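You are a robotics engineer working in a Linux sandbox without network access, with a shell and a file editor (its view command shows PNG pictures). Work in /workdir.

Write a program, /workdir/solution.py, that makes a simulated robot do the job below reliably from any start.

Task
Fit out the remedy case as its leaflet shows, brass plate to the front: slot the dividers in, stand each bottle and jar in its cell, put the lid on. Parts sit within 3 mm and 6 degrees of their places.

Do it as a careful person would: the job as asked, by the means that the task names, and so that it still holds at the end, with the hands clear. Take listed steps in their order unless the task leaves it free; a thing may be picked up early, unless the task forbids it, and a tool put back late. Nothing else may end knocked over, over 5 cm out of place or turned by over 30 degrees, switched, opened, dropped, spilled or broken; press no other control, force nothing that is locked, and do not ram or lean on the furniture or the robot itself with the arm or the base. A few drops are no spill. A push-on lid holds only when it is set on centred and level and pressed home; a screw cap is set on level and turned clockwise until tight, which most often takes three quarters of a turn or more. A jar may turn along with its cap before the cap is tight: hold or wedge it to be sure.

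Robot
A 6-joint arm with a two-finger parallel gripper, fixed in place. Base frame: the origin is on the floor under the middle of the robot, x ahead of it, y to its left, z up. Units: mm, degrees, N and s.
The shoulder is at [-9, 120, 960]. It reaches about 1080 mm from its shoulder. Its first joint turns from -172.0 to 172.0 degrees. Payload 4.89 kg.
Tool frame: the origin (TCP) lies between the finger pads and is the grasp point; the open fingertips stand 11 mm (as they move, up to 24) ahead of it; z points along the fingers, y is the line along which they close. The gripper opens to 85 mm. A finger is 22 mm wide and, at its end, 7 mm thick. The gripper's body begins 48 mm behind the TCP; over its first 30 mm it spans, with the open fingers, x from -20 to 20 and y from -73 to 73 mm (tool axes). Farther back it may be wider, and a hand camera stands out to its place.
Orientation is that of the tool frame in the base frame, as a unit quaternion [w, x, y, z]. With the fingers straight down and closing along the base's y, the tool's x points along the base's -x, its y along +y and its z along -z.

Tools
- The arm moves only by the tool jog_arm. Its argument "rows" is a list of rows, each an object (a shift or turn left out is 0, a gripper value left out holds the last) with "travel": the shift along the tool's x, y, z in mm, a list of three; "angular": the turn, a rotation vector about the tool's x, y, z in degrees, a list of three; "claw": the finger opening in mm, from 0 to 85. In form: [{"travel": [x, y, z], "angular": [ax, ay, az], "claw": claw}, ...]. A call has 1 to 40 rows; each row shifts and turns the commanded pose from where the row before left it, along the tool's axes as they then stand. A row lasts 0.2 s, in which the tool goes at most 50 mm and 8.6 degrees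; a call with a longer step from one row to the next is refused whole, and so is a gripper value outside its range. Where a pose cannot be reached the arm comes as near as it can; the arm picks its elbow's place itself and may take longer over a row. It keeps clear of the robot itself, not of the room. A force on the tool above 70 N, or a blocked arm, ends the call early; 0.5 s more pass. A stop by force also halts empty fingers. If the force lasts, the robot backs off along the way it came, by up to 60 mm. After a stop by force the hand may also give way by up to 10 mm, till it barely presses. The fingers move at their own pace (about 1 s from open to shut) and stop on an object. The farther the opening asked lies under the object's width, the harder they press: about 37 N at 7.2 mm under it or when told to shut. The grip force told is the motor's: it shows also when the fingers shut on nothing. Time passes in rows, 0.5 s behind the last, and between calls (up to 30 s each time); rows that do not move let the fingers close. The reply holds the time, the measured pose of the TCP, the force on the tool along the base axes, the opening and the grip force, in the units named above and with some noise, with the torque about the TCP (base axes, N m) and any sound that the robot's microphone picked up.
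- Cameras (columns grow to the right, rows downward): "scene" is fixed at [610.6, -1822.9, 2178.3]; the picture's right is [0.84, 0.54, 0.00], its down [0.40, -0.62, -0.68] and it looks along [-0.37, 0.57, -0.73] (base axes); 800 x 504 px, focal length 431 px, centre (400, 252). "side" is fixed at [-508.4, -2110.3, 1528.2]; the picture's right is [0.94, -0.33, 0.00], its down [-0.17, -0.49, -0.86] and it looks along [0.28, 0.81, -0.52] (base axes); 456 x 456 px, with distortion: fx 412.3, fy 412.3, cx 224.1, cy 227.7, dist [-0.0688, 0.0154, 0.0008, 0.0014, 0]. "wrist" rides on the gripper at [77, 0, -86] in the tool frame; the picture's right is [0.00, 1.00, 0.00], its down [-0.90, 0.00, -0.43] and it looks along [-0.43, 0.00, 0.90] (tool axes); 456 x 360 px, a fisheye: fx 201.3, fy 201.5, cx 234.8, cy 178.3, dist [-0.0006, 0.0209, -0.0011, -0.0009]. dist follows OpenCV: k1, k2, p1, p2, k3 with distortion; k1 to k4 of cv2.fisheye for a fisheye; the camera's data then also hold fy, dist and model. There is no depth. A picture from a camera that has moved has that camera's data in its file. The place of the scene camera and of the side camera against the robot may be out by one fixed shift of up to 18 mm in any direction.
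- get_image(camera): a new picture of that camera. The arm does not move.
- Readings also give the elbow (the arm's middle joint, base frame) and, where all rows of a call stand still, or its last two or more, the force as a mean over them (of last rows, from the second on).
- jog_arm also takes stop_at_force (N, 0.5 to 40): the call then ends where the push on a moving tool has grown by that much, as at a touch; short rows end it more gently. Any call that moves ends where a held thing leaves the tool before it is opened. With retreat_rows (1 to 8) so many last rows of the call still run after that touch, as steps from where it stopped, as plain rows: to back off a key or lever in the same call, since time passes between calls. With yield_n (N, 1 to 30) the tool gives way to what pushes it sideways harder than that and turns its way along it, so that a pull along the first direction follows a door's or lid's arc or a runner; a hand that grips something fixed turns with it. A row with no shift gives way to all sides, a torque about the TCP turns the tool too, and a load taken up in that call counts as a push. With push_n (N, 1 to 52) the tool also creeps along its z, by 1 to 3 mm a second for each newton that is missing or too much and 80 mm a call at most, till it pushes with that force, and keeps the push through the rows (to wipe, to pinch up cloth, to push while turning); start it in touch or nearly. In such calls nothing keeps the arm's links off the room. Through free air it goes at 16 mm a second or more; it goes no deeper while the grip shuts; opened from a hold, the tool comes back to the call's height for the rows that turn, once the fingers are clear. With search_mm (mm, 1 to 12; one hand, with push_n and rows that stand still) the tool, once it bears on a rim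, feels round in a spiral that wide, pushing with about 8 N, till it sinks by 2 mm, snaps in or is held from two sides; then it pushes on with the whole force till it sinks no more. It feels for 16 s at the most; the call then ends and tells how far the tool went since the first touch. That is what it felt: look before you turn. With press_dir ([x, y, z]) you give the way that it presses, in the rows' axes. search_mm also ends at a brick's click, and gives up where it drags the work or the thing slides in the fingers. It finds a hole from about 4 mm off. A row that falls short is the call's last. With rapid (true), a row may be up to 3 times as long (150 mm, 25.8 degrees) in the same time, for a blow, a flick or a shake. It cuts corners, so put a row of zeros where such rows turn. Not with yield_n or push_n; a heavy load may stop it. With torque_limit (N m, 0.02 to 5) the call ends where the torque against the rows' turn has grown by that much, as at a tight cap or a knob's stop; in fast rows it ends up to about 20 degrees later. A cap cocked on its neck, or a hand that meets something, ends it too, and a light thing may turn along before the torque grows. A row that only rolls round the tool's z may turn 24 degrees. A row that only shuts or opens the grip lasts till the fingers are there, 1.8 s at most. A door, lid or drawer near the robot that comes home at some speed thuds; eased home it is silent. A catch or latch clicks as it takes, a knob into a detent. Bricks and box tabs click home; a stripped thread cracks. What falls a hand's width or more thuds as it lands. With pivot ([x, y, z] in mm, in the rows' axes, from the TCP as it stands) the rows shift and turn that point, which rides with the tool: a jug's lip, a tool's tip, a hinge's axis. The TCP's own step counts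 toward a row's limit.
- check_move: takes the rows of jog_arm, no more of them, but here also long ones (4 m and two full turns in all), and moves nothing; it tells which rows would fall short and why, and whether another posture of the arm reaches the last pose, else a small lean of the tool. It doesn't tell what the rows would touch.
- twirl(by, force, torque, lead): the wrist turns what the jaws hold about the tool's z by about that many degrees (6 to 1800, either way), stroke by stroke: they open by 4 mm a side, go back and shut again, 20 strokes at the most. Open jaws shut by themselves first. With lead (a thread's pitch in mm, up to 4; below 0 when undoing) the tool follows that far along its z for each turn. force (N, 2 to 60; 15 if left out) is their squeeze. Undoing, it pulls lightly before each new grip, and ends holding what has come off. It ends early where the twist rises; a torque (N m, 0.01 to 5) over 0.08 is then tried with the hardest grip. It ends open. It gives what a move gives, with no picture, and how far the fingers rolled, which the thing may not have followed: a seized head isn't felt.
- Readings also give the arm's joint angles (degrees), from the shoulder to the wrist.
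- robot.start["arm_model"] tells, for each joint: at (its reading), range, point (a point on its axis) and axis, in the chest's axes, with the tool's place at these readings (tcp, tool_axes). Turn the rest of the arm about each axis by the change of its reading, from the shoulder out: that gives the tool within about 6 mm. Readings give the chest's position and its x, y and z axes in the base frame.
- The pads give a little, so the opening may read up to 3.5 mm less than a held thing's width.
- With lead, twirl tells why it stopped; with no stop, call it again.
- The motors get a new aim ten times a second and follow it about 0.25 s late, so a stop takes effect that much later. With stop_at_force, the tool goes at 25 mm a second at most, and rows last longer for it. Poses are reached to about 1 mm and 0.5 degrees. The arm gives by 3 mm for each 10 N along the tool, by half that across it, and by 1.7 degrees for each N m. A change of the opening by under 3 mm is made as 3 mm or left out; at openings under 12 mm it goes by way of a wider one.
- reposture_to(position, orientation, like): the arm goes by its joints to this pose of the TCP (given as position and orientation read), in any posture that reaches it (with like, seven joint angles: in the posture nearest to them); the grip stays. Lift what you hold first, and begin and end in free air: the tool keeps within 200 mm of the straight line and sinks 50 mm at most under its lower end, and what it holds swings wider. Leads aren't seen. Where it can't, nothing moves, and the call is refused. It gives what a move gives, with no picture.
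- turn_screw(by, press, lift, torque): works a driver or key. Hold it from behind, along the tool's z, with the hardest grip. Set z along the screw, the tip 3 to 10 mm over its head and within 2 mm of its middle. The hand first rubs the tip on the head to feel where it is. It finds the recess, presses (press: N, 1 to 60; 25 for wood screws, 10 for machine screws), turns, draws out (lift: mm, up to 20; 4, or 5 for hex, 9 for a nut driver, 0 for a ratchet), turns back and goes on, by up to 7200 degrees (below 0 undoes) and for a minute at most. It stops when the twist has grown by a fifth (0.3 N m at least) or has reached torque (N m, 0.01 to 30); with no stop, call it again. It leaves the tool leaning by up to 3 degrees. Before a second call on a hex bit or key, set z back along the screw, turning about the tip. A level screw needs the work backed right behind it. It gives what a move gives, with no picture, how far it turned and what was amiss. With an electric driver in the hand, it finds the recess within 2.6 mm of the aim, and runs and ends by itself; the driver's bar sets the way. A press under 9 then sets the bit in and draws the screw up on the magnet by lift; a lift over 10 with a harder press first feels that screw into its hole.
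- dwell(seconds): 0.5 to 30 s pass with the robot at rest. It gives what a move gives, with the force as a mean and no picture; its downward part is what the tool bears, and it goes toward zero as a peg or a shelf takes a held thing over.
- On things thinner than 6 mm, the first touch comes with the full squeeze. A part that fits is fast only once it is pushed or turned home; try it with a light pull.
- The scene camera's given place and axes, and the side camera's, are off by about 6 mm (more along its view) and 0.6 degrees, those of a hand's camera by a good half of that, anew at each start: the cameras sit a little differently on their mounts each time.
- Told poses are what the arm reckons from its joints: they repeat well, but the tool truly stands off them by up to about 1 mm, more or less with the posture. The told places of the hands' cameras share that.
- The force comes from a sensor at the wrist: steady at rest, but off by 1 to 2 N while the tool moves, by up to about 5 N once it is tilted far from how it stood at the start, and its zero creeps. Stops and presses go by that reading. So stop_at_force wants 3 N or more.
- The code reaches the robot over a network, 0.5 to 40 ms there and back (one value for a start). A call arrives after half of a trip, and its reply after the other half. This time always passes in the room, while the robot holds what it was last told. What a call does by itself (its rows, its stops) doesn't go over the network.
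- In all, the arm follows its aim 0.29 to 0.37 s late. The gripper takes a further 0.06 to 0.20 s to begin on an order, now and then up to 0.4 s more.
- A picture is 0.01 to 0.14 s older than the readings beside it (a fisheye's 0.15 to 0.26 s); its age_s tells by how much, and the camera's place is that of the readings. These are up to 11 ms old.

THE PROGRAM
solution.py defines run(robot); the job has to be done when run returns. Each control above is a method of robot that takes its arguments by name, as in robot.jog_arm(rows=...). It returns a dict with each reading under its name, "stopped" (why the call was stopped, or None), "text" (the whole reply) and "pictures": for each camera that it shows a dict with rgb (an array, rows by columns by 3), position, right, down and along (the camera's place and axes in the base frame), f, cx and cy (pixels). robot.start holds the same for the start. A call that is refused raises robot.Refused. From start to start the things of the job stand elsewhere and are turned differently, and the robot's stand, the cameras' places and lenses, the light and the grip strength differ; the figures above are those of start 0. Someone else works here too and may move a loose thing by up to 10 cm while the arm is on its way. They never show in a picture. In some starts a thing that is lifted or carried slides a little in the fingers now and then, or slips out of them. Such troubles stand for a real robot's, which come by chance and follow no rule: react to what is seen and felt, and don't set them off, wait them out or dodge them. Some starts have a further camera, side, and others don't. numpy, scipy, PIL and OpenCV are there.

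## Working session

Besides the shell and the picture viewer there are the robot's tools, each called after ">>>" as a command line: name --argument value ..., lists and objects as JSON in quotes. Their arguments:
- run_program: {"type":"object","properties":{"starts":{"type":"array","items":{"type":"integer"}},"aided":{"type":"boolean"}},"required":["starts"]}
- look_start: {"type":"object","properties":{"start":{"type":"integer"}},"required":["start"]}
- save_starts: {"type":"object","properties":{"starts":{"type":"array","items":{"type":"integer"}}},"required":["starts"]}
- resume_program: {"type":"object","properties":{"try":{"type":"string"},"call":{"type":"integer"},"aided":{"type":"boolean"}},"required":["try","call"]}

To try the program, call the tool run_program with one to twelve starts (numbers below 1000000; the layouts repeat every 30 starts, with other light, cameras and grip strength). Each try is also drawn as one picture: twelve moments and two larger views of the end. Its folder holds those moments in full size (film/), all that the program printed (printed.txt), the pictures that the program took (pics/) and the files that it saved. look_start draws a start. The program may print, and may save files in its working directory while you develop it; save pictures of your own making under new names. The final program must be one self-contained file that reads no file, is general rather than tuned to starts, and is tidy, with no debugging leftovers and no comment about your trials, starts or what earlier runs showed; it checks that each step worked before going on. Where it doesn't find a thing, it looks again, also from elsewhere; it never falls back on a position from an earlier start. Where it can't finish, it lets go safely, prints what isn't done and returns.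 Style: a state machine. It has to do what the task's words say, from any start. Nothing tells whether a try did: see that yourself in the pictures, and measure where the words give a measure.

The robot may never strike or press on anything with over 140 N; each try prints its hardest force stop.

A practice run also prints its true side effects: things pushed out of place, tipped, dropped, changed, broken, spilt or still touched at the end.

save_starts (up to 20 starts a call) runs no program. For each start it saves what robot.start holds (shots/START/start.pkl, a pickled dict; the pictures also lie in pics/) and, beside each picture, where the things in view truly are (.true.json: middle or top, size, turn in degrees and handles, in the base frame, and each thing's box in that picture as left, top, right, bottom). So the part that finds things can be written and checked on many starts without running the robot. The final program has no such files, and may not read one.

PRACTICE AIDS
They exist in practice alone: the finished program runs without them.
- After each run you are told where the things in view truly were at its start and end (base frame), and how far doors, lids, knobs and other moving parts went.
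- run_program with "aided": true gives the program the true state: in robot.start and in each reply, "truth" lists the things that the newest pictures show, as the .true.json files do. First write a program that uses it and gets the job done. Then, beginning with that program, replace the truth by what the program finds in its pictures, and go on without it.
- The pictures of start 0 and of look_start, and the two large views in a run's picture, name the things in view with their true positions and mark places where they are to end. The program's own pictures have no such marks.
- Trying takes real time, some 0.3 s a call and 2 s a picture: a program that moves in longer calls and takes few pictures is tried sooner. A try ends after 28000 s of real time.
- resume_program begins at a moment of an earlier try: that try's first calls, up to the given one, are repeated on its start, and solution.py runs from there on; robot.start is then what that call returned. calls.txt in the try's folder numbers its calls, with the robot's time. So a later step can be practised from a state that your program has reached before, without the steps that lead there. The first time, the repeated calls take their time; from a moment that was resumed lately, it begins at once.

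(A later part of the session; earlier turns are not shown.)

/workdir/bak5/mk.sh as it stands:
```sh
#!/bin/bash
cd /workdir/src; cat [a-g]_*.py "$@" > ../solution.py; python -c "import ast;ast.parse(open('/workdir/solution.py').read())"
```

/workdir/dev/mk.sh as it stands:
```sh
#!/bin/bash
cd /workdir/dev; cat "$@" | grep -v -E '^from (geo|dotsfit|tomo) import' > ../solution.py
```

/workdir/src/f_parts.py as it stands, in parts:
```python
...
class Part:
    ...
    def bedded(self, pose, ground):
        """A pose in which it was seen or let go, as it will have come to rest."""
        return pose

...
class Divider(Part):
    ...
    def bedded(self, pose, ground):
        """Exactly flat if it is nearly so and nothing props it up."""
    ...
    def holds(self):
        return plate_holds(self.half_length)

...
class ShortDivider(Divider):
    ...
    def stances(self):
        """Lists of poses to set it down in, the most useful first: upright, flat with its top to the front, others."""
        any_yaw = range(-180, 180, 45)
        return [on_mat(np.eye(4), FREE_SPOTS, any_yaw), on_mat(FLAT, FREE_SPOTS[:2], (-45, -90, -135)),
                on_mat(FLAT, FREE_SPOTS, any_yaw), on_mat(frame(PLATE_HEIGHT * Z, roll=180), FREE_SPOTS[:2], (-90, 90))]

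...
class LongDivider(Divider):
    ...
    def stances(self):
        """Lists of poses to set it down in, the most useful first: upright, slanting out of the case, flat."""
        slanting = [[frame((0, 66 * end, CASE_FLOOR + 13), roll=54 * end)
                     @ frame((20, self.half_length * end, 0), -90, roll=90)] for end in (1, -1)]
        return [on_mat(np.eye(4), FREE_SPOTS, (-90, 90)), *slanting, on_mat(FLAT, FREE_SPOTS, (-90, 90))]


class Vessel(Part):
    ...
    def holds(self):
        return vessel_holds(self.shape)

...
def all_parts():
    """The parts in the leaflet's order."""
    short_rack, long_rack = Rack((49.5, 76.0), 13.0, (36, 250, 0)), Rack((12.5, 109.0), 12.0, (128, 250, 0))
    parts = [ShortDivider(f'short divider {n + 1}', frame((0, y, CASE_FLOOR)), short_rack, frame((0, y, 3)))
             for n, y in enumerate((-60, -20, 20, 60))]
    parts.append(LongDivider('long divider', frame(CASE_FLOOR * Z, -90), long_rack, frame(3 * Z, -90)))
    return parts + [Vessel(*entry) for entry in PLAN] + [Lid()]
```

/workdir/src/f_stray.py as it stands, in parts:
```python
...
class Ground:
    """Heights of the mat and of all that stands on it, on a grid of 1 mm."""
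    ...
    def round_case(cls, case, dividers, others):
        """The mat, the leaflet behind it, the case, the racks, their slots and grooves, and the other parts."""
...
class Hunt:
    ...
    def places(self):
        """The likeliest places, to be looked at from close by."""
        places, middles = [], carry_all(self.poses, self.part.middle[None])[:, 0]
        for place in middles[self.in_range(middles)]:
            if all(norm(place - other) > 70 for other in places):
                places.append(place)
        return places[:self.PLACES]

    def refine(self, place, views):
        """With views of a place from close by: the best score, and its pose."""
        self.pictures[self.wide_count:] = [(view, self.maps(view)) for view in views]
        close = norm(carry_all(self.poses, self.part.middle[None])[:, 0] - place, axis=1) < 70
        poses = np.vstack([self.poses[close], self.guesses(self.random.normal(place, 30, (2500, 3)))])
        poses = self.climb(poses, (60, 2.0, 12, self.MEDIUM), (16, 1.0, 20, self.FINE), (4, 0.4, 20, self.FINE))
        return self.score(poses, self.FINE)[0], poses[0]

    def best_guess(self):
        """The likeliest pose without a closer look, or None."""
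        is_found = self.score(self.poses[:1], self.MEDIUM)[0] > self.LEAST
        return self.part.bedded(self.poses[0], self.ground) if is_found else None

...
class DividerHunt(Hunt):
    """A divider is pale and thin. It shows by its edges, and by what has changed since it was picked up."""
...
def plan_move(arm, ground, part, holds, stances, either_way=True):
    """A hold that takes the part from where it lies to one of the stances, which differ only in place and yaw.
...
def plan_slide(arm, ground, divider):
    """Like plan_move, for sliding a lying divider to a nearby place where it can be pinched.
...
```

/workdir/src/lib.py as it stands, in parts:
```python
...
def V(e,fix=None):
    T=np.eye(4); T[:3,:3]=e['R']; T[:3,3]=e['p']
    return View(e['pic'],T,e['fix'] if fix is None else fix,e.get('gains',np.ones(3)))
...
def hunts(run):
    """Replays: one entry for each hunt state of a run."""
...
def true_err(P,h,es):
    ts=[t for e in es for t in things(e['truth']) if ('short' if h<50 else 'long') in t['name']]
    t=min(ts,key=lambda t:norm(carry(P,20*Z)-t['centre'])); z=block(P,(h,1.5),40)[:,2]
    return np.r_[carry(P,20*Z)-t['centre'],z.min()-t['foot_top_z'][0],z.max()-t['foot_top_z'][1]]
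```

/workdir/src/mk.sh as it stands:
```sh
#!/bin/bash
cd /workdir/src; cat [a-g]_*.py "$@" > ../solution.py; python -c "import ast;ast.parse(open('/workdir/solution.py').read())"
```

>>> run_program --starts '[210,219]' --aided true

```text
start 210: the program ran to its end; ended at 740 s after 707 calls; force stops 0; side effects: none; picture: runs/040_start210/film.png
truly, at the start (base frame, mm): short divider middle [760.0, 537.0, 775.0], turned -86.0 degrees; short divider middle [763.0, 497.0, 775.0], turned -86.0 degrees; short divider middle [766.0, 457.0, 775.0], turned -86.0 degrees; short divider middle [769.0, 418.0, 775.0], turned -86.0 degrees; long divider middle [857.0, 485.0, 775.0], turned -86.0 degrees; hawthorn tincture bottle middle [647.0, 57.0, 791.0], turned -86.0 degrees; valerian tincture bottle middle [602.0, 449.0, 791.0], turned -10.0 degrees; arnica tincture bottle middle [726.0, -57.0, 791.0], turned -86.0 degrees; thyme tincture bottle middle [682.0, 381.0, 791.0], turned -86.0 degrees; yarrow tincture bottle middle [666.0, -122.0, 791.0], turned -86.0 degrees; corked violet jar middle [613.0, 556.0, 792.0], turned -86.0 degrees; corked marigold jar middle [719.0, -109.0, 792.0], turned -168.0 degrees; corked sage jar middle [657.0, -2.0, 792.0], turned -86.0 degrees; corked rose jar middle [620.0, 401.0, 792.0], turned -86.0 degrees; corked linden jar middle [719.0, 33.0, 792.0], turned -86.0 degrees; case lid middle [859.0, -22.0, 796.0], turned -86.0 degrees
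truly, at the end (base frame, mm): short divider middle [743.0, 285.0, 782.0], turned -86.0 degrees; short divider middle [752.0, 166.0, 782.0], turned -86.0 degrees; long divider middle [747.0, 225.0, 782.0], turned -86.0 degrees; hawthorn tincture bottle middle [761.0, 307.0, 801.0], turned -86.0 degrees; valerian tincture bottle middle [766.0, 267.0, 801.0], turned 20.0 degrees; thyme tincture bottle middle [769.0, 187.0, 801.0], turned -81.0 degrees; yarrow tincture bottle middle [774.0, 148.0, 801.0], turned -86.0 degrees; corked violet jar middle [721.0, 305.0, 802.0], turned -86.0 degrees; corked marigold jar middle [724.0, 264.0, 802.0], turned -167.0 degrees; corked sage jar middle [728.0, 225.0, 802.0], turned -86.0 degrees; corked rose jar middle [730.0, 184.0, 802.0], turned -86.0 degrees; corked linden jar middle [734.0, 146.0, 802.0], turned -86.0 degrees; case lid middle [748.0, 226.0, 844.0], turned -86.0 degrees; remedy case middle [747.0, 225.0, 780.0], turned -86.0 degrees; cream work board middle [749.0, 225.0, 753.0], turned -86.0 degrees; remedy case leaflet middle [1079.0, 215.0, 873.0], turned -96.0 degrees
The case is fitted out and its lid is on.

start 219: the program ran to its end; ended at 807 s after 830 calls; force stops 0; side effects: none; picture: runs/040_start219/film.png
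truly, at the start (base frame, mm): short divider middle [942.0, 146.0, 775.0], turned -105.0 degrees; short divider middle [932.0, 107.0, 775.0], turned -105.0 degrees; short divider middle [922.0, 69.0, 775.0], turned -105.0 degrees; short divider middle [912.0, 30.0, 775.0], turned -105.0 degrees; long divider middle [1017.0, 64.0, 775.0], turned -105.0 degrees; hawthorn tincture bottle middle [677.0, -270.0, 791.0], turned -105.0 degrees; valerian tincture bottle middle [787.0, 125.0, 791.0], turned -105.0 degrees; arnica tincture bottle middle [715.0, -404.0, 791.0], turned -105.0 degrees; thyme tincture bottle middle [817.0, 24.0, 791.0], turned -105.0 degrees; yarrow tincture bottle middle [636.0, -446.0, 791.0], turned -105.0 degrees; corked violet jar middle [820.0, 181.0, 792.0], turned 76.0 degrees; corked marigold jar middle [704.0, -464.0, 792.0], turned -105.0 degrees; corked sage jar middle [667.0, -330.0, 792.0], turned -105.0 degrees; corked rose jar middle [765.0, 63.0, 792.0], turned -105.0 degrees; corked linden jar middle [738.0, -317.0, 792.0], turned -105.0 degrees; case lid middle [852.0, -414.0, 796.0], turned -105.0 degrees
truly, at the end (base frame, mm): short divider middle [843.0, -87.0, 782.0], turned -105.0 degrees; short divider middle [812.0, -202.0, 782.0], turned -105.0 degrees; long divider middle [828.0, -145.0, 782.0], turned -105.0 degrees; hawthorn tincture bottle middle [869.0, -73.0, 801.0], turned -105.0 degrees; valerian tincture bottle middle [857.0, -112.0, 801.0], turned -105.0 degrees; arnica tincture bottle middle [847.0, -149.0, 801.0], turned -105.0 degrees; thyme tincture bottle middle [837.0, -188.0, 801.0], turned -102.0 degrees; yarrow tincture bottle middle [825.0, -227.0, 801.0], turned -105.0 degrees; corked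 violet jar middle [829.0, -62.0, 802.0], turned 76.0 degrees; corked marigold jar middle [819.0, -100.0, 802.0], turned -105.0 degrees; corked sage jar middle [809.0, -141.0, 802.0], turned -105.0 degrees; corked rose jar middle [797.0, -179.0, 802.0], turned -105.0 degrees; corked linden jar middle [787.0, -217.0, 802.0], turned -105.0 degrees; case lid middle [828.0, -145.0, 844.0], turned -105.0 degrees; remedy case middle [827.0, -145.0, 780.0], turned -105.0 degrees; cream work board middle [829.0, -145.0, 753.0], turned -105.0 degrees
long divider: it did not go in
The case is fitted out and its lid is on.
```

```bash
cd /workdir/src; cat t_h.py | head -40; cat lib.py | head -70; ls ../runs/040_start210/pics | tail -24 | tr '\n' ' '
```

```text
from lib import *
CAL=pickle.load(open('cals.pkl','rb'))
def stat(name,o):
    o=np.array(o); print(name,len(o),'med',np.median(o,0),'sd',o.std(0),'\n   min',o.min(0),'max',o.max(0))
o1=[];o2=[];ov=[];ol=[];os_=[];olg=[]
for s in STARTS:
    L=load(f'010_start{s}'); C,fix=CAL[s]
    for i,e in enumerate(L):
        tag=e['tag']
        if tag.split()[0] not in('over','hand'): continue
        n=tag.split()[1]; v=V(e,fix)
        t=min([t for t in things(e['truth']) if n in t['name']],key=lambda t:norm(np.array(t['centre'][:2])-e['p'][:2]))
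        H={'short':40,'long':40,'lid':87}.get(n,80 if 'jar' in t['name'] else 78)
        P=frame(np.array(t['centre'])-[0,0,H/2-(C[2,3]-752)],heading(C)+(-90 if n=='long' else 0))
        if tag.startswith('over') and n in('short','long') and t['tilt']<2:
            G=P@frame((1,1.5,0),1)
            c,q=fit([V(L[i-1],fix),v],G,plate_outline(40.5 if n=='short' else 100.5),None,[1,3,0,0,0,1.5]); (o1 if n=='short' else o2).append([*difference(P,G@c)[[0,1,5]],q])
        if tag.startswith('hand '):
            if n in('short','long'):
                h=40.5 if n=='short' else 100.5
                c,q=fit([v],P,plate_tip_outline(h),None,[3,1,0,0,0,0]); (os_ if n=='short' else olg).append([*difference(P,P@c)[:2],q])
            elif n=='lid':
                c,q=fit([v],P,LID_OUTLINE,None,[2,3,3,3,2,1],pivot=(0,0,80),past_fingers=False); ol.append([*difference(P,P@c),q])
            else:
                M=JAR if H==80 else BOTTLE
                c,q=fit([v],P,M.outline,None,[3,1,4,1,5,0],pivot=(0,0,70),past_fingers=True); ov.append([*difference(P,P@c)[:5],q,H==80])
                if t['tilt']: print(s,n,t['tilt'],np.array(ov[-1]))
ov=np.array(ov)
stat('short in rack',o1);stat('long in rack',o2);stat('short hand',os_);stat('long hand',olg);stat('lid hand',ol);stat('bottle hand',ov[ov[:,-1]==0,:-1]);stat('jar hand',ov[ov[:,-1]==1,:-1])
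import pickle,glob,time,os
for f in sorted(glob.glob('/workdir/src/[a-g]_*.py')): exec(compile(open(f).read(),f,'exec'))
np.set_printoptions(precision=2,suppress=True,linewidth=200)
STARTS=(0,1,3,5,6,7,8,9,10,11,13)
def load(run):
    L=pickle.load(open(f'/workdir/runs/{run}/log.pkl','rb'))
    if 'gains' not in L[0] and len(L)>12 and L[6]['tag'].startswith('find_case') and L[10].get('case') is not None:
        g=colour_balance([V(e,L[10]['fix']) for e in L[1:7]],L[10]['case'])
        for e in L: e['gains']=g
    return L
def things(t): return t['things'] if isinstance(t,dict) else t
def V(e,fix=None):
    T=np.eye(4); T[:3,:3]=e['R']; T[:3,3]=e['p']
    return View(e['pic'],T,e['fix'] if fix is None else fix,e.get('gains',np.ones(3)))
def casepose(e): return frame(e['note'][0],e['note'][1])
def save(name,rgb): cv2.imwrite(f'/workdir/v/{name}.png',np.ascontiguousarray(np.clip(rgb,0,255).astype(np.uint8)[...,::-1]))
def grid(ims,cols):
    ims=list(ims); h=max(i.shape[0] for i in ims); w=max(i.shape[1] for i in ims)
    ims=[np.pad(i,((0,h-i.shape[0]),(0,w-i.shape[1]),(0,0))) for i in ims]
    while len(ims)%cols: ims.append(ims[0]*0)
    return np.vstack([np.hstack(ims[i:i+cols]) for i in range(0,len(ims),cols)])
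def draw(v,pose,outline,k=3,box=None,text=None):
    e=outline(carry(inv(pose),origin(v.pose))) if callable(outline) else outline
    uv=v.project(carry(pose,e.points))
    im=cv2.resize(v.rgb-16,None,fx=k,fy=k,interpolation=cv2.INTER_CUBIC)
    for p in uv: cv2.circle(im,tuple(np.rint((p+.5)*k-.5).astype(int).tolist()),1,(0,255,255),-1)
    if box:
        c=(uv.min(0)+uv.max(0))/2; x0,y0=np.maximum(0,(c-np.array(box)/2)*k).astype(int); im=im[y0:y0+int(box[1]*k),x0:x0+int(box[0]*k)].copy()
    im=np.clip(im,0,255).astype(np.uint8)
    if text: cv2.putText(im,text,(3,14),0,0.45,(255,255,0),1)
    return im
def drop(i): return pickle.load(open(f'/workdir/dev/drop{i}.pkl','rb'))
import functools
@functools.lru_cache(2)
def hunts(run):
    """Replays: one entry for each hunt state of a run."""
    L=load(run); S=[s for s in pickle.load(open(f'/workdir/runs/{run}/snap.pkl','rb')) if s['state']=='hunt']; out=[]; rec=[]; i=0
    while i<len(L):
        e=L[i]
        if e['tag'].startswith('record'): rec=L[i:i+4]; i+=4; continue
        same=lambda a,b: norm((a['p']-b['p'])[:2])<4 and abs(a['R']-b['R']).max()<0.03
        if e['tag'].startswith('hunt') and same(e,rec[0]):
            j=i+4
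            while j<len(L) and L[j]['tag'].startswith('hunt') and not same(L[j],rec[0]): j+=1
            j=i+min((j-i)//4*4,12)
            s=S[len(out)]; out.append(dict(run=run,i=i,name=e['tag'][5:],snap=s,case=s['job']['case'],record=rec,after=L[i:i+4],closes=[L[k:k+4] for k in range(i+4,j,4)])); i=j
        else: i+=1
    return out
def scene(d):
    S=d['snap']; case=d['case']; parts=all_parts(); n=[p.name for p in parts].index(d['name'])
    parts[0].rack.pose,parts[4].rack.pose=S['racks']
    for p,q in zip(parts,S['parts']): p.pose=q['pose']; p.done=q['done']; p.setbacks=q['setbacks']
    others=[p for k,p in enumerate(parts) if (k>n or p.done) and k!=n and p.pose is not None]
    return parts[n],[p.pose for p in others],Ground.round_case(case,parts[:5],others)
def true_err(P,h,es):
    ts=[t for e in es for t in things(e['truth']) if ('short' if h<50 else 'long') in t['name']]
    t=min(ts,key=lambda t:norm(carry(P,20*Z)-t['centre'])); z=block(P,(h,1.5),40)[:,2]
    return np.r_[carry(P,20*Z)-t['centre'],z.min()-t['foot_top_z'][0],z.max()-t['foot_top_z'][1]]
686_wrist.json 686_wrist.png 689_wrist.json 689_wrist.png 692_wrist.json 692_wrist.png 696_wrist.json 696_wrist.png 708_wrist.json 708_wrist.png 723_wrist.json 723_wrist.png 726_wrist.json 726_wrist.png 729_wrist.json 729_wrist.png 733_wrist.json 733_wrist.png 745_wrist.json 745_wrist.png 756_wrist.json 756_wrist.png 760_wrist.json 760_wrist.png 
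```

```bash
cd /workdir/src; cat > t_dh.py <<'E'
import sys
exec(open('lib.py').read())
class A:
    def route(s,*w): return True
for d in hunts(sys.argv[1])[:7]:
    S=d['snap']; parts=all_parts(); parts[0].rack.pose,parts[4].rack.pose=S['racks']
    for p,q in zip(parts,S['parts']): p.pose,p.done,p.left_at=q['pose'],q['done'],q['left_at']
    part=parts[S['n']]; others=[p for p in parts if p is not part and p.pose is not None]; G=Ground.round_case(d['case'],parts[:5],others)
    H=DividerHunt(part,[p for p in others if isinstance(p,Divider)],G,[V(e) for e in d['after']],[V(e) for e in d['record']])
    pl=H.places()[0]; q,P=H.refine(pl,[V(e) for e in d['closes'][0]]); part.pose=part.bedded(P,G)
    r=None
    for i,st in enumerate(part.stances()):
        r=plan_move(A(),G,part,part.holds(),[d['case']@s for s in st])
        if r: break
    print(d['name'],'%.2f'%q,true_err(part.pose,part.half_length,d['closes'][0]),H.best_guess() is not None, (i,r[1].width) if r else ('slide',plan_slide(A(),G,part) is not None))
print([len(s) for s in parts[4].stances()])
E
timeout 500 python t_dh.py 031_start210; python - <<'E'
import cv2,numpy as np
d='/workdir/runs/040_start210/pics/'
cv2.imwrite('/workdir/v/a.png',np.hstack([cv2.imread(d+f'{n}_wrist.png') for n in (723,726,756)]))
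E
```

```text
short divider 1 0.84 [-0.84 -0.53 -0.09  0.41  0.41] True ('slide', True)
short divider 1 0.92 [-0.2  -0.69 -0.09  0.41  0.41] True (1, 81.0)
short divider 1 0.87 [ 1.62  0.62 -0.09  0.41  0.41] True (0, 81.0)
short divider 1 0.72 [-0.27 -0.69 -0.09  0.41  0.41] True (1, 40.0)
short divider 1 0.84 [-0.05  0.92 -0.09  0.41  0.41] True (0, 81.0)
short divider 1 0.88 [-0.61 -0.19  0.48  0.41  0.55] True (0, 3.2)
short divider 1 0.66 [ 1.14 -0.22  0.44  0.41  0.47] True (0, 3.2)
[6, 1, 1, 6]
```

View /workdir/v/a.png

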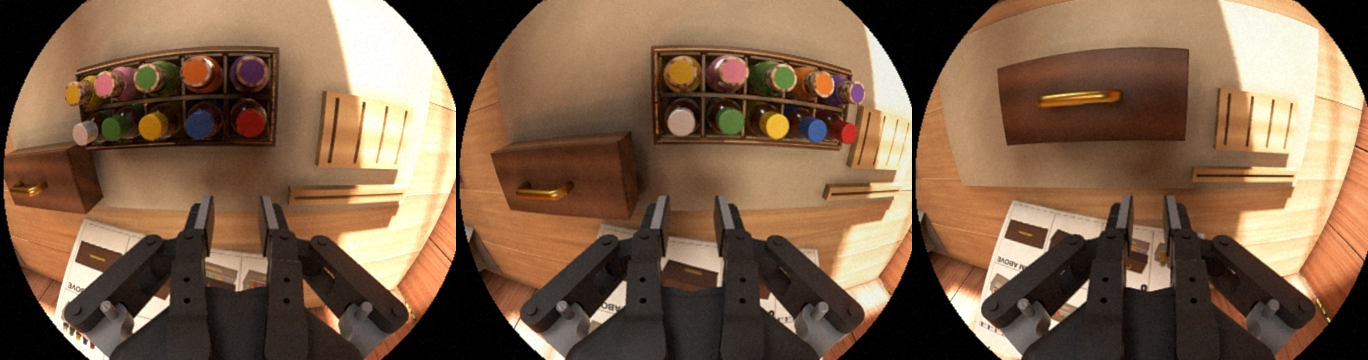

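```bash
cd /workdir; mkdir -p bak9; cp src/[a-g]_*.py solution.py bak9/; cd src; ./mk.sh; cmp ../solution.py ../bak9/solution.py; grep -c 'dev harness' ../solution.py
```

```text
0
```

>>> run_program --starts '[20,21,22,23,24,25,26,27,28,29]'

```text
start 20: the program ran to its end; ended at 799 s after 721 calls; force stops 0; side effects: none; picture: runs/041_start20/film.png
truly, at the start (base frame, mm): short divider middle [729.0, 231.0, 775.0], turned -99.0 degrees; short divider middle [722.0, 192.0, 775.0], turned -99.0 degrees; short divider middle [716.0, 152.0, 775.0], turned -99.0 degrees; short divider middle [710.0, 113.0, 775.0], turned -99.0 degrees; long divider middle [811.0, 158.0, 775.0], turned -99.0 degrees; hawthorn tincture bottle middle [508.0, -210.0, 791.0], turned -99.0 degrees; valerian tincture bottle middle [576.0, 195.0, 791.0], turned -99.0 degrees; arnica tincture bottle middle [558.0, -339.0, 791.0], turned -99.0 degrees; thyme tincture bottle middle [616.0, 97.0, 791.0], turned -99.0 degrees; yarrow tincture bottle middle [485.0, -388.0, 791.0], turned -99.0 degrees; corked violet jar middle [590.0, 283.0, 792.0], turned -99.0 degrees; corked marigold jar middle [554.0, -399.0, 792.0], turned -99.0 degrees; corked sage jar middle [503.0, -270.0, 792.0], turned -99.0 degrees; corked rose jar middle [561.0, 131.0, 792.0], turned -99.0 degrees; corked linden jar middle [572.0, -250.0, 792.0], turned -99.0 degrees; case lid middle [685.0, -337.0, 796.0], turned -99.0 degrees
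truly, at the end (base frame, mm): hawthorn tincture bottle middle [679.0, 8.0, 801.0], turned -98.0 degrees; arnica tincture bottle middle [666.0, -71.0, 801.0], turned -93.0 degrees; thyme tincture bottle middle [661.0, -111.0, 801.0], turned -100.0 degrees; yarrow tincture bottle middle [653.0, -151.0, 801.0], turned -99.0 degrees; corked marigold jar middle [633.0, -26.0, 802.0], turned -99.0 degrees; corked sage jar middle [627.0, -65.0, 802.0], turned -105.0 degrees; corked rose jar middle [621.0, -104.0, 802.0], turned -99.0 degrees; corked linden jar middle [614.0, -145.0, 802.0], turned -99.0 degrees; case lid middle [646.0, -69.0, 844.0], turned -99.0 degrees; remedy case middle [646.0, -69.0, 780.0], turned -99.0 degrees; cream work board middle [646.0, -69.0, 753.0], turned -99.0 degrees; remedy case leaflet middle [946.0, -137.0, 873.0], turned -90.0 degrees
long divider: the part slipped out of the fingers
The case is fitted out and its lid is on.

start 21: the program ran to its end; ended at 732 s after 665 calls; force stops 0; side effects: none; picture: runs/041_start21/film.png
truly, at the start (base frame, mm): short divider middle [796.0, 343.0, 775.0], turned -92.0 degrees; short divider middle [794.0, 303.0, 775.0], turned -92.0 degrees; short divider middle [793.0, 263.0, 775.0], turned -92.0 degrees; short divider middle [791.0, 223.0, 775.0], turned -92.0 degrees; long divider middle [886.0, 279.0, 775.0], turned -92.0 degrees; hawthorn tincture bottle middle [611.0, -121.0, 791.0], turned 101.0 degrees; valerian tincture bottle middle [642.0, 303.0, 791.0], turned 6.0 degrees; arnica tincture bottle middle [691.0, -244.0, 791.0], turned -92.0 degrees; thyme tincture bottle middle [700.0, 196.0, 791.0], turned -92.0 degrees; yarrow tincture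 bottle middle [623.0, -301.0, 791.0], turned -92.0 degrees; corked violet jar middle [652.0, 379.0, 792.0], turned -92.0 degrees; corked marigold jar middle [693.0, -304.0, 792.0], turned -92.0 degrees; corked sage jar middle [629.0, -181.0, 792.0], turned -92.0 degrees; corked rose jar middle [641.0, 224.0, 792.0], turned -92.0 degrees; corked linden jar middle [695.0, -154.0, 792.0], turned -92.0 degrees; case lid middle [827.0, -224.0, 796.0], turned -92.0 degrees
truly, at the end (base frame, mm): short divider middle [746.0, 94.0, 782.0], turned -93.0 degrees; short divider middle [745.0, 54.0, 782.0], turned -93.0 degrees; short divider middle [743.0, 14.0, 782.0], turned -92.0 degrees; short divider middle [742.0, -26.0, 782.0], turned -92.0 degrees; long divider middle [744.0, 35.0, 782.0], turned -92.0 degrees; hawthorn tincture bottle middle [767.0, 114.0, 801.0], turned 101.0 degrees; valerian tincture bottle middle [766.0, 73.0, 801.0], turned 6.0 degrees; arnica tincture bottle middle [764.0, 34.0, 801.0], turned -92.0 degrees; thyme tincture bottle middle [762.0, -7.0, 801.0], turned -92.0 degrees; yarrow tincture bottle middle [760.0, -46.0, 801.0], turned -93.0 degrees; corked violet jar middle [727.0, 115.0, 802.0], turned -92.0 degrees; corked marigold jar middle [726.0, 75.0, 802.0], turned -92.0 degrees; corked sage jar middle [723.0, 35.0, 802.0], turned -92.0 degrees; corked rose jar middle [722.0, -4.0, 802.0], turned -93.0 degrees; corked linden jar middle [720.0, -45.0, 802.0], turned -92.0 degrees; case lid middle [744.0, 34.0, 844.0], turned -92.0 degrees
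The case is fitted out and its lid is on.

start 22: the program ran to its end; ended at 715 s after 831 calls; force stops 0; side effects: none; picture: runs/041_start22/film.png
truly, at the start (base frame, mm): short divider middle [935.0, 282.0, 775.0], turned -100.0 degrees; short divider middle [929.0, 242.0, 775.0], turned -100.0 degrees; short divider middle [922.0, 203.0, 775.0], turned -100.0 degrees; short divider middle [915.0, 163.0, 775.0], turned -100.0 degrees; long divider middle [1017.0, 207.0, 775.0], turned -100.0 degrees; hawthorn tincture bottle middle [717.0, -143.0, 791.0], turned 86.0 degrees; valerian tincture bottle middle [782.0, 247.0, 791.0], turned -100.0 degrees; arnica tincture bottle middle [756.0, -286.0, 791.0], turned -100.0 degrees; thyme tincture bottle middle [821.0, 149.0, 791.0], turned -100.0 degrees; yarrow tincture bottle middle [682.0, -334.0, 791.0], turned -100.0 degrees; corked violet jar middle [791.0, 347.0, 792.0], turned 28.0 degrees; corked marigold jar middle [750.0, -346.0, 792.0], turned -100.0 degrees; corked sage jar middle [702.0, -216.0, 792.0], turned -100.0 degrees; corked rose jar middle [753.0, 172.0, 792.0], turned 77.0 degrees; corked linden jar middle [771.0, -197.0, 792.0], turned -100.0 degrees; case lid middle [893.0, -284.0, 796.0], turned -100.0 degrees
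truly, at the end (base frame, mm): long divider middle [846.0, -18.0, 782.0], turned -100.0 degrees; hawthorn tincture bottle middle [880.0, 59.0, 801.0], turned 87.0 degrees; valerian tincture bottle middle [872.0, 20.0, 801.0], turned -99.0 degrees; arnica tincture bottle middle [866.0, -20.0, 801.0], turned -99.0 degrees; thyme tincture bottle middle [860.0, -59.0, 801.0], turned -99.0 degrees; yarrow tincture bottle middle [853.0, -100.0, 801.0], turned -99.0 degrees; corked violet jar middle [839.0, 65.0, 802.0], turned 28.0 degrees; corked marigold jar middle [833.0, 25.0, 802.0], turned -99.0 degrees; corked sage jar middle [827.0, -13.0, 802.0], turned -99.0 degrees; corked rose jar middle [821.0, -53.0, 802.0], turned 77.0 degrees; corked linden jar middle [814.0, -92.0, 802.0], turned -99.0 degrees; case lid middle [846.0, -17.0, 844.0], turned -99.0 degrees; remedy case middle [846.0, -17.0, 780.0], turned -100.0 degrees; cream work board middle [848.0, -18.0, 753.0], turned -100.0 degrees; remedy case leaflet middle [1182.0, -56.0, 873.0], turned -100.0 degrees
The case is fitted out and its lid is on.

start 23: the program ran to its end; ended at 800 s after 719 calls; force stops 0; side effects: none; picture: runs/041_start23/film.png
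truly, at the start (base frame, mm): short divider middle [717.0, 319.0, 775.0], turned -95.0 degrees; short divider middle [714.0, 279.0, 775.0], turned -95.0 degrees; short divider middle [711.0, 239.0, 775.0], turned -95.0 degrees; short divider middle [707.0, 199.0, 775.0], turned -95.0 degrees; long divider middle [805.0, 251.0, 775.0], turned -95.0 degrees; hawthorn tincture bottle middle [530.0, -138.0, 791.0], turned -95.0 degrees; valerian tincture bottle middle [568.0, 270.0, 791.0], turned -95.0 degrees; arnica tincture bottle middle [590.0, -263.0, 791.0], turned -95.0 degrees; thyme tincture bottle middle [608.0, 196.0, 791.0], turned -78.0 degrees; yarrow tincture bottle middle [520.0, -318.0, 791.0], turned -95.0 degrees; corked violet jar middle [578.0, 327.0, 792.0], turned 41.0 degrees; corked marigold jar middle [590.0, -323.0, 792.0], turned -95.0 degrees; corked sage jar middle [542.0, -193.0, 792.0], turned 132.0 degrees; corked rose jar middle [557.0, 206.0, 792.0], turned -95.0 degrees; corked linden jar middle [597.0, -173.0, 792.0], turned -95.0 degrees; case lid middle [727.0, -249.0, 796.0], turned -95.0 degrees
truly, at the end (base frame, mm): short divider middle [660.0, 72.0, 782.0], turned -94.0 degrees; short divider middle [654.0, -7.0, 782.0], turned -93.0 degrees; short divider middle [651.0, -47.0, 782.0], turned -94.0 degrees; long divider middle [655.0, 12.0, 782.0], turned -94.0 degrees; hawthorn tincture bottle middle [683.0, 91.0, 801.0], turned -94.0 degrees; valerian tincture bottle middle [680.0, 51.0, 801.0], turned -94.0 degrees; arnica tincture bottle middle [677.0, 12.0, 801.0], turned -94.0 degrees; thyme tincture bottle middle [674.0, -29.0, 801.0], turned -82.0 degrees; yarrow tincture bottle middle [671.0, -70.0, 801.0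], turned -99.0 degrees; corked violet jar middle [641.0, 93.0, 802.0], turned 42.0 degrees; corked marigold jar middle [638.0, 54.0, 802.0], turned -94.0 degrees; corked sage jar middle [637.0, 14.0, 802.0], turned 133.0 degrees; corked rose jar middle [633.0, -26.0, 802.0], turned -94.0 degrees; corked linden jar middle [630.0, -65.0, 802.0], turned -95.0 degrees; case lid middle [656.0, 12.0, 844.0], turned -94.0 degrees; remedy case middle [656.0, 13.0, 780.0], turned -94.0 degrees
short divider 2: it did not go in
short divider 3: it did not go in
The case is fitted out and its lid is on.

start 24: the program ran to its end; ended at 733 s after 853 calls; force stops 0; side effects: none; picture: runs/041_start24/film.png
truly, at the start (base frame, mm): short divider middle [951.0, 288.0, 775.0], turned -105.0 degrees; short divider middle [941.0, 250.0, 775.0], turned -105.0 degrees; short divider middle [931.0, 211.0, 775.0], turned -105.0 degrees; short divider middle [921.0, 172.0, 775.0], turned -105.0 degrees; long divider middle [1026.0, 207.0, 775.0], turned -105.0 degrees; hawthorn tincture bottle middle [688.0, -129.0, 791.0], turned -105.0 degrees; valerian tincture bottle middle [796.0, 267.0, 791.0], turned -105.0 degrees; arnica tincture bottle middle [725.0, -263.0, 791.0], turned -105.0 degrees; thyme tincture bottle middle [826.0, 166.0, 791.0], turned -105.0 degrees; yarrow tincture bottle middle [663.0, -321.0, 791.0], turned 170.0 degrees; corked violet jar middle [818.0, 354.0, 792.0], turned -105.0 degrees; corked marigold jar middle [715.0, -322.0, 792.0], turned -105.0 degrees; corked sage jar middle [690.0, -204.0, 792.0], turned -109.0 degrees; corked rose jar middle [775.0, 205.0, 792.0], turned -105.0 degrees; corked linden jar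 middle [748.0, -175.0, 792.0], turned -105.0 degrees; case lid middle [862.0, -272.0, 796.0], turned -105.0 degrees
truly, at the end (base frame, mm): short divider middle [852.0, 56.0, 782.0], turned -105.0 degrees; short divider middle [831.0, -21.0, 782.0], turned -104.0 degrees; short divider middle [821.0, -60.0, 782.0], turned -104.0 degrees; long divider middle [837.0, -2.0, 782.0], turned -104.0 degrees; hawthorn tincture bottle middle [876.0, 72.0, 801.0], turned -106.0 degrees; valerian tincture bottle middle [866.0, 32.0, 801.0], turned -105.0 degrees; arnica tincture bottle middle [856.0, -8.0, 801.0], turned -105.0 degrees; thyme tincture bottle middle [845.0, -45.0, 801.0], turned -105.0 degrees; yarrow tincture bottle middle [836.0, -86.0, 801.0], turned 173.0 degrees; corked violet jar middle [836.0, 80.0, 802.0], turned -105.0 degrees; corked marigold jar middle [827.0, 42.0, 802.0], turned -105.0 degrees; corked sage jar middle [816.0, 2.0, 802.0], turned -109.0 degrees; corked rose jar middle [807.0, -36.0, 802.0], turned -105.0 degrees; corked linden jar middle [797.0, -74.0, 802.0], turned -105.0 degrees; case lid middle [837.0, -1.0, 844.0], turned -105.0 degrees; remedy case middle [837.0, -2.0, 780.0], turned -105.0 degrees
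short divider 2: it did not go in
The case is fitted out and its lid is on.

start 25: the program ran to its end; ended at 725 s after 683 calls; force stops 0; side effects: none; picture: runs/041_start25/film.png
truly, at the start (base frame, mm): short divider middle [711.0, 430.0, 775.0], turned -87.0 degrees; short divider middle [713.0, 390.0, 775.0], turned -87.0 degrees; short divider middle [715.0, 350.0, 775.0], turned -87.0 degrees; short divider middle [717.0, 310.0, 775.0], turned -87.0 degrees; long divider middle [807.0, 375.0, 775.0], turned -87.0 degrees; hawthorn tincture bottle middle [585.0, -47.0, 791.0], turned -87.0 degrees; valerian tincture bottle middle [569.0, 363.0, 791.0], turned -87.0 degrees; arnica tincture bottle middle [660.0, -163.0, 791.0], turned -87.0 degrees; thyme tincture bottle middle [628.0, 276.0, 791.0], turned -87.0 degrees; yarrow tincture bottle middle [599.0, -227.0, 791.0], turned -87.0 degrees; corked violet jar middle [572.0, 419.0, 792.0], turned 129.0 degrees; corked marigold jar middle [668.0, -223.0, 792.0], turned -87.0 degrees; corked sage jar middle [593.0, -107.0, 792.0], turned -87.0 degrees; corked rose jar middle [567.0, 298.0, 792.0], turned -87.0 degrees; corked linden jar middle [656.0, -73.0, 792.0], turned -87.0 degrees; case lid middle [794.0, -132.0, 796.0], turned -87.0 degrees
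truly, at the end (base frame, mm): short divider middle [687.0, 179.0, 782.0], turned -88.0 degrees; short divider middle [689.0, 139.0, 782.0], turned -88.0 degrees; short divider middle [692.0, 59.0, 782.0], turned -87.0 degrees; long divider middle [689.0, 119.0, 782.0], turned -88.0 degrees; hawthorn tincture bottle middle [707.0, 200.0, 801.0], turned -87.0 degrees; valerian tincture bottle middle [708.0, 160.0, 801.0], turned -88.0 degrees; arnica tincture bottle middle [711.0, 119.0, 801.0], turned -87.0 degrees; thyme tincture bottle middle [712.0, 80.0, 801.0], turned -87.0 degrees; yarrow tincture bottle middle [714.0, 39.0, 801.0], turned -87.0 degrees; corked violet jar middle [665.0, 197.0, 802.0], turned 129.0 degrees; corked marigold jar middle [668.0, 158.0, 802.0], turned -87.0 degrees; corked sage jar middle [670.0, 118.0, 802.0], turned -87.0 degrees; corked rose jar middle [671.0, 78.0, 802.0], turned -88.0 degrees; corked linden jar middle [673.0, 38.0, 802.0], turned -87.0 degrees; case lid middle [690.0, 118.0, 844.0], turned -87.0 degrees; remedy case middle [690.0, 118.0, 780.0], turned -88.0 degrees
The case is fitted out and its lid is on.

start 26: the program ran to its end; ended at 720 s after 680 calls; force stops 0; side effects: none; picture: runs/041_start26/film.png
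truly, at the start (base frame, mm): short divider middle [688.0, 412.0, 775.0], turned -86.0 degrees; short divider middle [691.0, 372.0, 775.0], turned -86.0 degrees; short divider middle [694.0, 332.0, 775.0], turned -86.0 degrees; short divider middle [697.0, 292.0, 775.0], turned -86.0 degrees; long divider middle [786.0, 359.0, 775.0], turned -86.0 degrees; hawthorn tincture bottle middle [574.0, -68.0, 791.0], turned -86.0 degrees; valerian tincture bottle middle [548.0, 341.0, 791.0], turned -86.0 degrees; arnica tincture bottle middle [652.0, -182.0, 791.0], turned -86.0 degrees; thyme tincture bottle middle [617.0, 243.0, 791.0], turned -56.0 degrees; yarrow tincture bottle middle [607.0, -264.0, 791.0], turned -15.0 degrees; corked violet jar middle [542.0, 431.0, 792.0], turned -86.0 degrees; corked marigold jar middle [662.0, -242.0, 792.0], turned -86.0 degrees; corked sage jar middle [583.0, -127.0, 792.0], turned -86.0 degrees; corked rose jar middle [548.0, 276.0, 792.0], turned -86.0 degrees; corked linden jar middle [661.0, -109.0, 792.0], turned -19.0 degrees; case lid middle [785.0, -147.0, 796.0], turned -86.0 degrees
truly, at the end (base frame, mm): long divider middle [674.0, 100.0, 782.0], turned -86.0 degrees; hawthorn tincture bottle middle [689.0, 182.0, 801.0], turned -81.0 degrees; valerian tincture bottle middle [692.0, 141.0, 801.0], turned -85.0 degrees; arnica tincture bottle middle [695.0, 101.0, 801.0], turned -86.0 degrees; thyme tincture bottle middle [697.0, 62.0, 801.0], turned -56.0 degrees; yarrow tincture bottle middle [700.0, 22.0, 801.0], turned -15.0 degrees; corked violet jar middle [648.0, 178.0, 802.0], turned -86.0 degrees; corked marigold jar middle [652.0, 138.0, 802.0], turned -85.0 degrees; corked sage jar middle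 [654.0, 98.0, 802.0], turned -85.0 degrees; corked rose jar middle [656.0, 60.0, 802.0], turned -81.0 degrees; corked linden jar middle [661.0, 19.0, 802.0], turned -19.0 degrees; case lid middle [674.0, 100.0, 844.0], turned -86.0 degrees; remedy case middle [674.0, 100.0, 780.0], turned -86.0 degrees; cream work board middle [677.0, 100.0, 753.0], turned -86.0 degrees; remedy case leaflet middle [1008.0, 48.0, 873.0], turned -72.0 degrees
The case is fitted out and its lid is on.

start 27: the program ran to its end; ended at 721 s after 673 calls; force stops 0; side effects: none; picture: runs/041_start27/film.png
truly, at the start (base frame, mm): short divider middle [865.0, 225.0, 775.0], turned -101.0 degrees; short divider middle [858.0, 186.0, 775.0], turned -101.0 degrees; short divider middle [850.0, 146.0, 775.0], turned -101.0 degrees; short divider middle [843.0, 107.0, 775.0], turned -101.0 degrees; long divider middle [945.0, 149.0, 775.0], turned -101.0 degrees; hawthorn tincture bottle middle [632.0, -210.0, 791.0], turned -101.0 degrees; valerian tincture bottle middle [711.0, 192.0, 791.0], turned -101.0 degrees; arnica tincture bottle middle [679.0, -341.0, 791.0], turned -101.0 degrees; thyme tincture bottle middle [749.0, 94.0, 791.0], turned -101.0 degrees; yarrow tincture bottle middle [604.0, -388.0, 791.0], turned -101.0 degrees; corked violet jar middle [716.0, 267.0, 792.0], turned 25.0 degrees; corked marigold jar middle [673.0, -400.0, 792.0], turned -101.0 degrees; corked sage jar middle [634.0, -290.0, 792.0], turned 32.0 degrees; corked rose jar middle [695.0, 129.0, 792.0], turned -101.0 degrees; corked linden jar middle [695.0, -252.0, 792.0], turned -101.0 degrees; case lid middle [816.0, -341.0, 796.0], turned -101.0 degrees
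truly, at the end (base frame, mm): short divider middle [783.0, -14.0, 782.0], turned -100.0 degrees; short divider middle [763.0, -132.0, 782.0], turned -99.0 degrees; long divider middle [773.0, -73.0, 782.0], turned -99.0 degrees; hawthorn tincture bottle middle [806.0, 2.0, 801.0], turned -100.0 degrees; valerian tincture bottle middle [799.0, -36.0, 801.0], turned -100.0 degrees; arnica tincture bottle middle [793.0, -76.0, 801.0], turned -100.0 degrees; thyme tincture bottle middle [787.0, -116.0, 801.0], turned -100.0 degrees; yarrow tincture bottle middle [779.0, -156.0, 801.0], turned -99.0 degrees; corked violet jar middle [765.0, 10.0, 802.0], turned 26.0 degrees; corked marigold jar middle [760.0, -30.0, 802.0], turned -100.0 degrees; corked sage jar middle [753.0, -70.0, 802.0], turned 32.0 degrees; corked rose jar middle [748.0, -111.0, 802.0], turned -100.0 degrees; corked linden jar middle [740.0, -149.0, 802.0], turned -100.0 degrees; case lid middle [773.0, -73.0, 844.0], turned -100.0 degrees; remedy case middle [773.0, -73.0, 780.0], turned -100.0 degrees; cream work board middle [774.0, -73.0, 753.0], turned -101.0 degrees
The case is fitted out and its lid is on.

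start 28: the program ran to its end; ended at 706 s after 700 calls; force stops 0; side effects: none; picture: runs/041_start28/film.png
truly, at the start (base frame, mm): short divider middle [796.0, 439.0, 775.0], turned -86.0 degrees; short divider middle [799.0, 399.0, 775.0], turned -86.0 degrees; short divider middle [802.0, 360.0, 775.0], turned -86.0 degrees; short divider middle [805.0, 320.0, 775.0], turned -86.0 degrees; long divider middle [893.0, 387.0, 775.0], turned -86.0 degrees; hawthorn tincture bottle middle [684.0, -27.0, 791.0], turned -173.0 degrees; valerian tincture bottle middle [656.0, 368.0, 791.0], turned -86.0 degrees; arnica tincture bottle middle [755.0, -162.0, 791.0], turned -177.0 degrees; thyme tincture bottle middle [718.0, 283.0, 791.0], turned -86.0 degrees; yarrow tincture bottle middle [701.0, -220.0, 791.0], turned -86.0 degrees; corked violet jar middle [662.0, 446.0, 792.0], turned -99.0 degrees; corked marigold jar middle [771.0, -215.0, 792.0], turned -86.0 degrees; corked sage jar middle [692.0, -100.0, 792.0], turned -86.0 degrees; corked rose jar middle [656.0, 303.0, 792.0], turned -86.0 degrees; corked linden jar middle [755.0, -65.0, 792.0], turned -86.0 degrees; case lid middle [894.0, -120.0, 796.0], turned -86.0 degrees
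truly, at the end (base frame, mm): long divider middle [783.0, 128.0, 782.0], turned -85.0 degrees; hawthorn tincture bottle middle [797.0, 209.0, 801.0], turned -173.0 degrees; arnica tincture bottle middle [803.0, 130.0, 801.0], turned 179.0 degrees; thyme tincture bottle middle [806.0, 89.0, 801.0], turned -85.0 degrees; yarrow tincture bottle middle [809.0, 51.0, 801.0], turned -85.0 degrees; corked marigold jar middle [759.0, 165.0, 802.0], turned -86.0 degrees; corked sage jar middle [763.0, 126.0, 802.0], turned -79.0 degrees; corked rose jar middle [767.0, 86.0, 802.0], turned -85.0 degrees; case lid middle [782.0, 128.0, 844.0], turned -85.0 degrees; remedy case middle [783.0, 128.0, 780.0], turned -85.0 degrees; cream work board middle [785.0, 128.0, 753.0], turned -86.0 degrees; remedy case leaflet middle [1085.0, 130.0, 873.0], turned -92.0 degrees
The case is fitted out and its lid is on.

start 29: the program ran to its end; ended at 909 s after 851 calls; force stops 0; side effects: none; picture: runs/041_start29/film.png
truly, at the start (base frame, mm): short divider middle [831.0, 331.0, 775.0], turned -94.0 degrees; short divider middle [828.0, 291.0, 775.0], turned -94.0 degrees; short divider middle [825.0, 251.0, 775.0], turned -94.0 degrees; short divider middle [823.0, 211.0, 775.0], turned -94.0 degrees; long divider middle [920.0, 265.0, 775.0], turned -94.0 degrees; hawthorn tincture bottle middle [650.0, -128.0, 791.0], turned -94.0 degrees; valerian tincture bottle middle [682.0, 280.0, 791.0], turned -94.0 degrees; arnica tincture bottle middle [712.0, -253.0, 791.0], turned -94.0 degrees; thyme tincture bottle middle [731.0, 187.0, 791.0], turned -94.0 degrees; yarrow tincture bottle middle [632.0, -300.0, 791.0], turned -79.0 degrees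; corked violet jar middle [703.0, 370.0, 792.0], turned 177.0 degrees; corked marigold jar middle [713.0, -313.0, 792.0], turned -94.0 degrees; corked sage jar middle [651.0, -189.0, 792.0], turned -94.0 degrees; corked rose jar middle [673.0, 216.0, 792.0], turned -94.0 degrees; corked linden jar middle [718.0, -163.0, 792.0], turned -94.0 degrees; case lid middle [848.0, -237.0, 796.0], turned -94.0 degrees
truly, at the end (base frame, mm): short divider middle [776.0, 84.0, 782.0], turned -94.0 degrees; short divider middle [768.0, -36.0, 782.0], turned -94.0 degrees; long divider middle [772.0, 24.0, 782.0], turned -94.0 degrees; hawthorn tincture bottle middle [799.0, 103.0, 801.0], turned -94.0 degrees; valerian tincture bottle middle [796.0, 63.0, 801.0], turned -131.0 degrees; arnica tincture bottle middle [792.0, 23.0, 801.0], turned -90.0 degrees; thyme tincture bottle middle [789.0, -17.0, 801.0], turned -94.0 degrees; yarrow tincture bottle middle [786.0, -57.0, 801.0], turned -79.0 degrees; corked violet jar middle [758.0, 105.0, 802.0], turned 177.0 degrees; corked marigold jar middle [755.0, 66.0, 802.0], turned -88.0 degrees; corked sage jar middle [752.0, 26.0, 802.0], turned -93.0 degrees; corked rose jar middle [750.0, -15.0, 802.0], turned -87.0 degrees; corked linden jar middle [746.0, -54.0, 802.0], turned -94.0 degrees; case lid middle [772.0, 25.0, 844.0], turned -94.0 degrees; remedy case middle [772.0, 24.0, 780.0], turned -94.0 degrees; cream work board middle [775.0, 24.0, 753.0], turned -94.0 degrees
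short divider 1: the part slipped out of the fingers
valerian bottle: the part slipped out of the fingers
The case is fitted out and its lid is on.
```

```bash
cd /workdir; ls runs/041_start20; cat > src/t_end.py <<'E'
import numpy as np
# case x,y,turn (21: the lid's, the case was not listed); s = short dividers; L = long; vessels by initial; lid
D={
20:((646,-69,-99),[],None,dict(h=(679,8),a=(666,-71),t=(661,-111),y=(653,-151),m=(633,-26),s=(627,-65),r=(621,-104),l=(614,-145)),(646,-69,-99)),
21:((744,34,-92),[(746,94,-93),(745,54,-93),(743,14,-92),(742,-26,-92)],(744,35,-92),dict(h=(767,114),v=(766,73),a=(764,34),t=(762,-7),y=(760,-46),i=(727,115),m=(726,75),s=(723,35),r=(722,-4),l=(720,-45)),(744,34,-92)),
22:((846,-17,-100),[],(846,-18,-100),dict(h=(880,59),v=(872,20),a=(866,-20),t=(860,-59),y=(853,-100),i=(839,65),m=(833,25),s=(827,-13),r=(821,-53),l=(814,-92)),(846,-17,-99)),
23:((656,13,-94),[(660,72,-94),(654,-7,-93),(651,-47,-94)],(655,12,-94),dict(h=(683,91),v=(680,51),a=(677,12),t=(674,-29),y=(671,-70),i=(641,93),m=(638,54),s=(637,14),r=(633,-26),l=(630,-65)),(656,12,-94)),
24:((837,-2,-105),[(852,56,-105),(831,-21,-104),(821,-60,-104)],(837,-2,-104),dict(h=(876,72),v=(866,32),a=(856,-8),t=(845,-45),y=(836,-86),i=(836,80),m=(827,42),s=(816,2),r=(807,-36),l=(797,-74)),(837,-1,-105)),
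25:((690,118,-88),[(687,179,-88),(689,139,-88),(692,59,-87)],(689,119,-88),dict(h=(707,200),v=(708,160),a=(711,119),t=(712,80),y=(714,39),i=(665,197),m=(668,158),s=(670,118),r=(671,78),l=(673,38)),(690,118,-87)),
26:((674,100,-86),[],(674,100,-86),dict(h=(689,182),v=(692,141),a=(695,101),t=(697,62),y=(700,22),i=(648,178),m=(652,138),s=(654,98),r=(656,60),l=(661,19)),(674,100,-86)),
27:((773,-73,-100),[(783,-14,-100),(763,-132,-99)],(773,-73,-99),dict(h=(806,2),v=(799,-36),a=(793,-76),t=(787,-116),y=(779,-156),i=(765,10),m=(760,-30),s=(753,-70),r=(748,-111),l=(740,-149)),(773,-73,-100)),
28:((783,128,-85),[],(783,128,-85),dict(h=(797,209),a=(803,130),t=(806,89),y=(809,51),m=(759,165),s=(763,126),r=(767,86)),(782,128,-85)),
29:((772,24,-94),[(776,84,-94),(768,-36,-94)],(772,24,-94),dict(h=(799,103),v=(796,63),a=(792,23),t=(789,-17),y=(786,-57),i=(758,105),m=(755,66),s=(752,26),r=(750,-15),l=(746,-54)),(772,25,-94))}
cell=dict(zip('hvatyimsrl',[(x,y) for x in(20,-20) for y in(80,40,0,-40,-80)]))
for n,(c,S,L,V,lid) in D.items():
    a=np.radians(c[2]+90); R=np.array([[np.cos(a),-np.sin(a)],[np.sin(a),np.cos(a)]]); loc=lambda p:(np.array(p[:2])-c[:2])@R
    ev=max(np.linalg.norm(loc(p)-cell[k]) for k,p in V.items())
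    ed=max([min(np.linalg.norm(loc(p)-(0,y)) for y in(-60,-20,20,60)) for p in S]+[np.linalg.norm(loc(L)) if L else 0])
    print(n,'vessels listed',len(V),'worst %.1f'%ev,'| dividers listed',len(S)+bool(L),'worst %.1f'%ed,'| lid %.1f'%np.linalg.norm(loc(lid)),'| turn',max(abs(p[2]-c[2]) for p in S+[lid]+([L] if L else [])))
E
python src/t_end.py
python - <<'E'
import cv2,numpy as np,glob
ims=[]
for n in range(20,30):
    f=sorted(glob.glob(f'/workdir/runs/041_start{n}/pics/*_wrist.png'),key=lambda p:int(p.split('/')[-1].split('_')[0]))
    im=cv2.resize(cv2.imread(f[-7])[25:175,40:300],None,fx=1.6,fy=1.6,interpolation=cv2.INTER_CUBIC); cv2.putText(im,str(n),(5,22),0,0.8,(255,255,0),2); ims.append(im)
ims+= [ims[0]*0]*2
cv2.imwrite('/workdir/v/a.png',np.vstack([np.hstack(ims[i:i+3]) for i in range(0,12,3)]))
E
```

```text
calls.txt
film
film.png
pics
printed.txt
solution.py
20 vessels listed 8 worst 1.7 | dividers listed 0 worst 0.0 | lid 0.0 | turn 0
21 vessels listed 10 worst 1.4 | dividers listed 5 worst 1.0 | lid 0.0 | turn 1
22 vessels listed 10 worst 1.6 | dividers listed 1 worst 1.0 | lid 0.0 | turn 1
23 vessels listed 10 worst 1.9 | dividers listed 4 worst 1.4 | lid 1.0 | turn 1
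24 vessels listed 10 worst 2.4 | dividers listed 4 worst 0.9 | lid 1.0 | turn 1
25 vessels listed 10 worst 2.2 | dividers listed 4 worst 1.4 | lid 0.0 | turn 1
26 vessels listed 10 worst 1.5 | dividers listed 1 worst 0.0 | lid 0.0 | turn 0
27 vessels listed 10 worst 2.7 | dividers listed 3 worst 0.4 | lid 0.0 | turn 1
28 vessels listed 7 worst 1.3 | dividers listed 1 worst 0.0 | lid 1.0 | turn 0
29 vessels listed 10 worst 1.6 | dividers listed 3 worst 0.2 | lid 1.0 | turn 0
```

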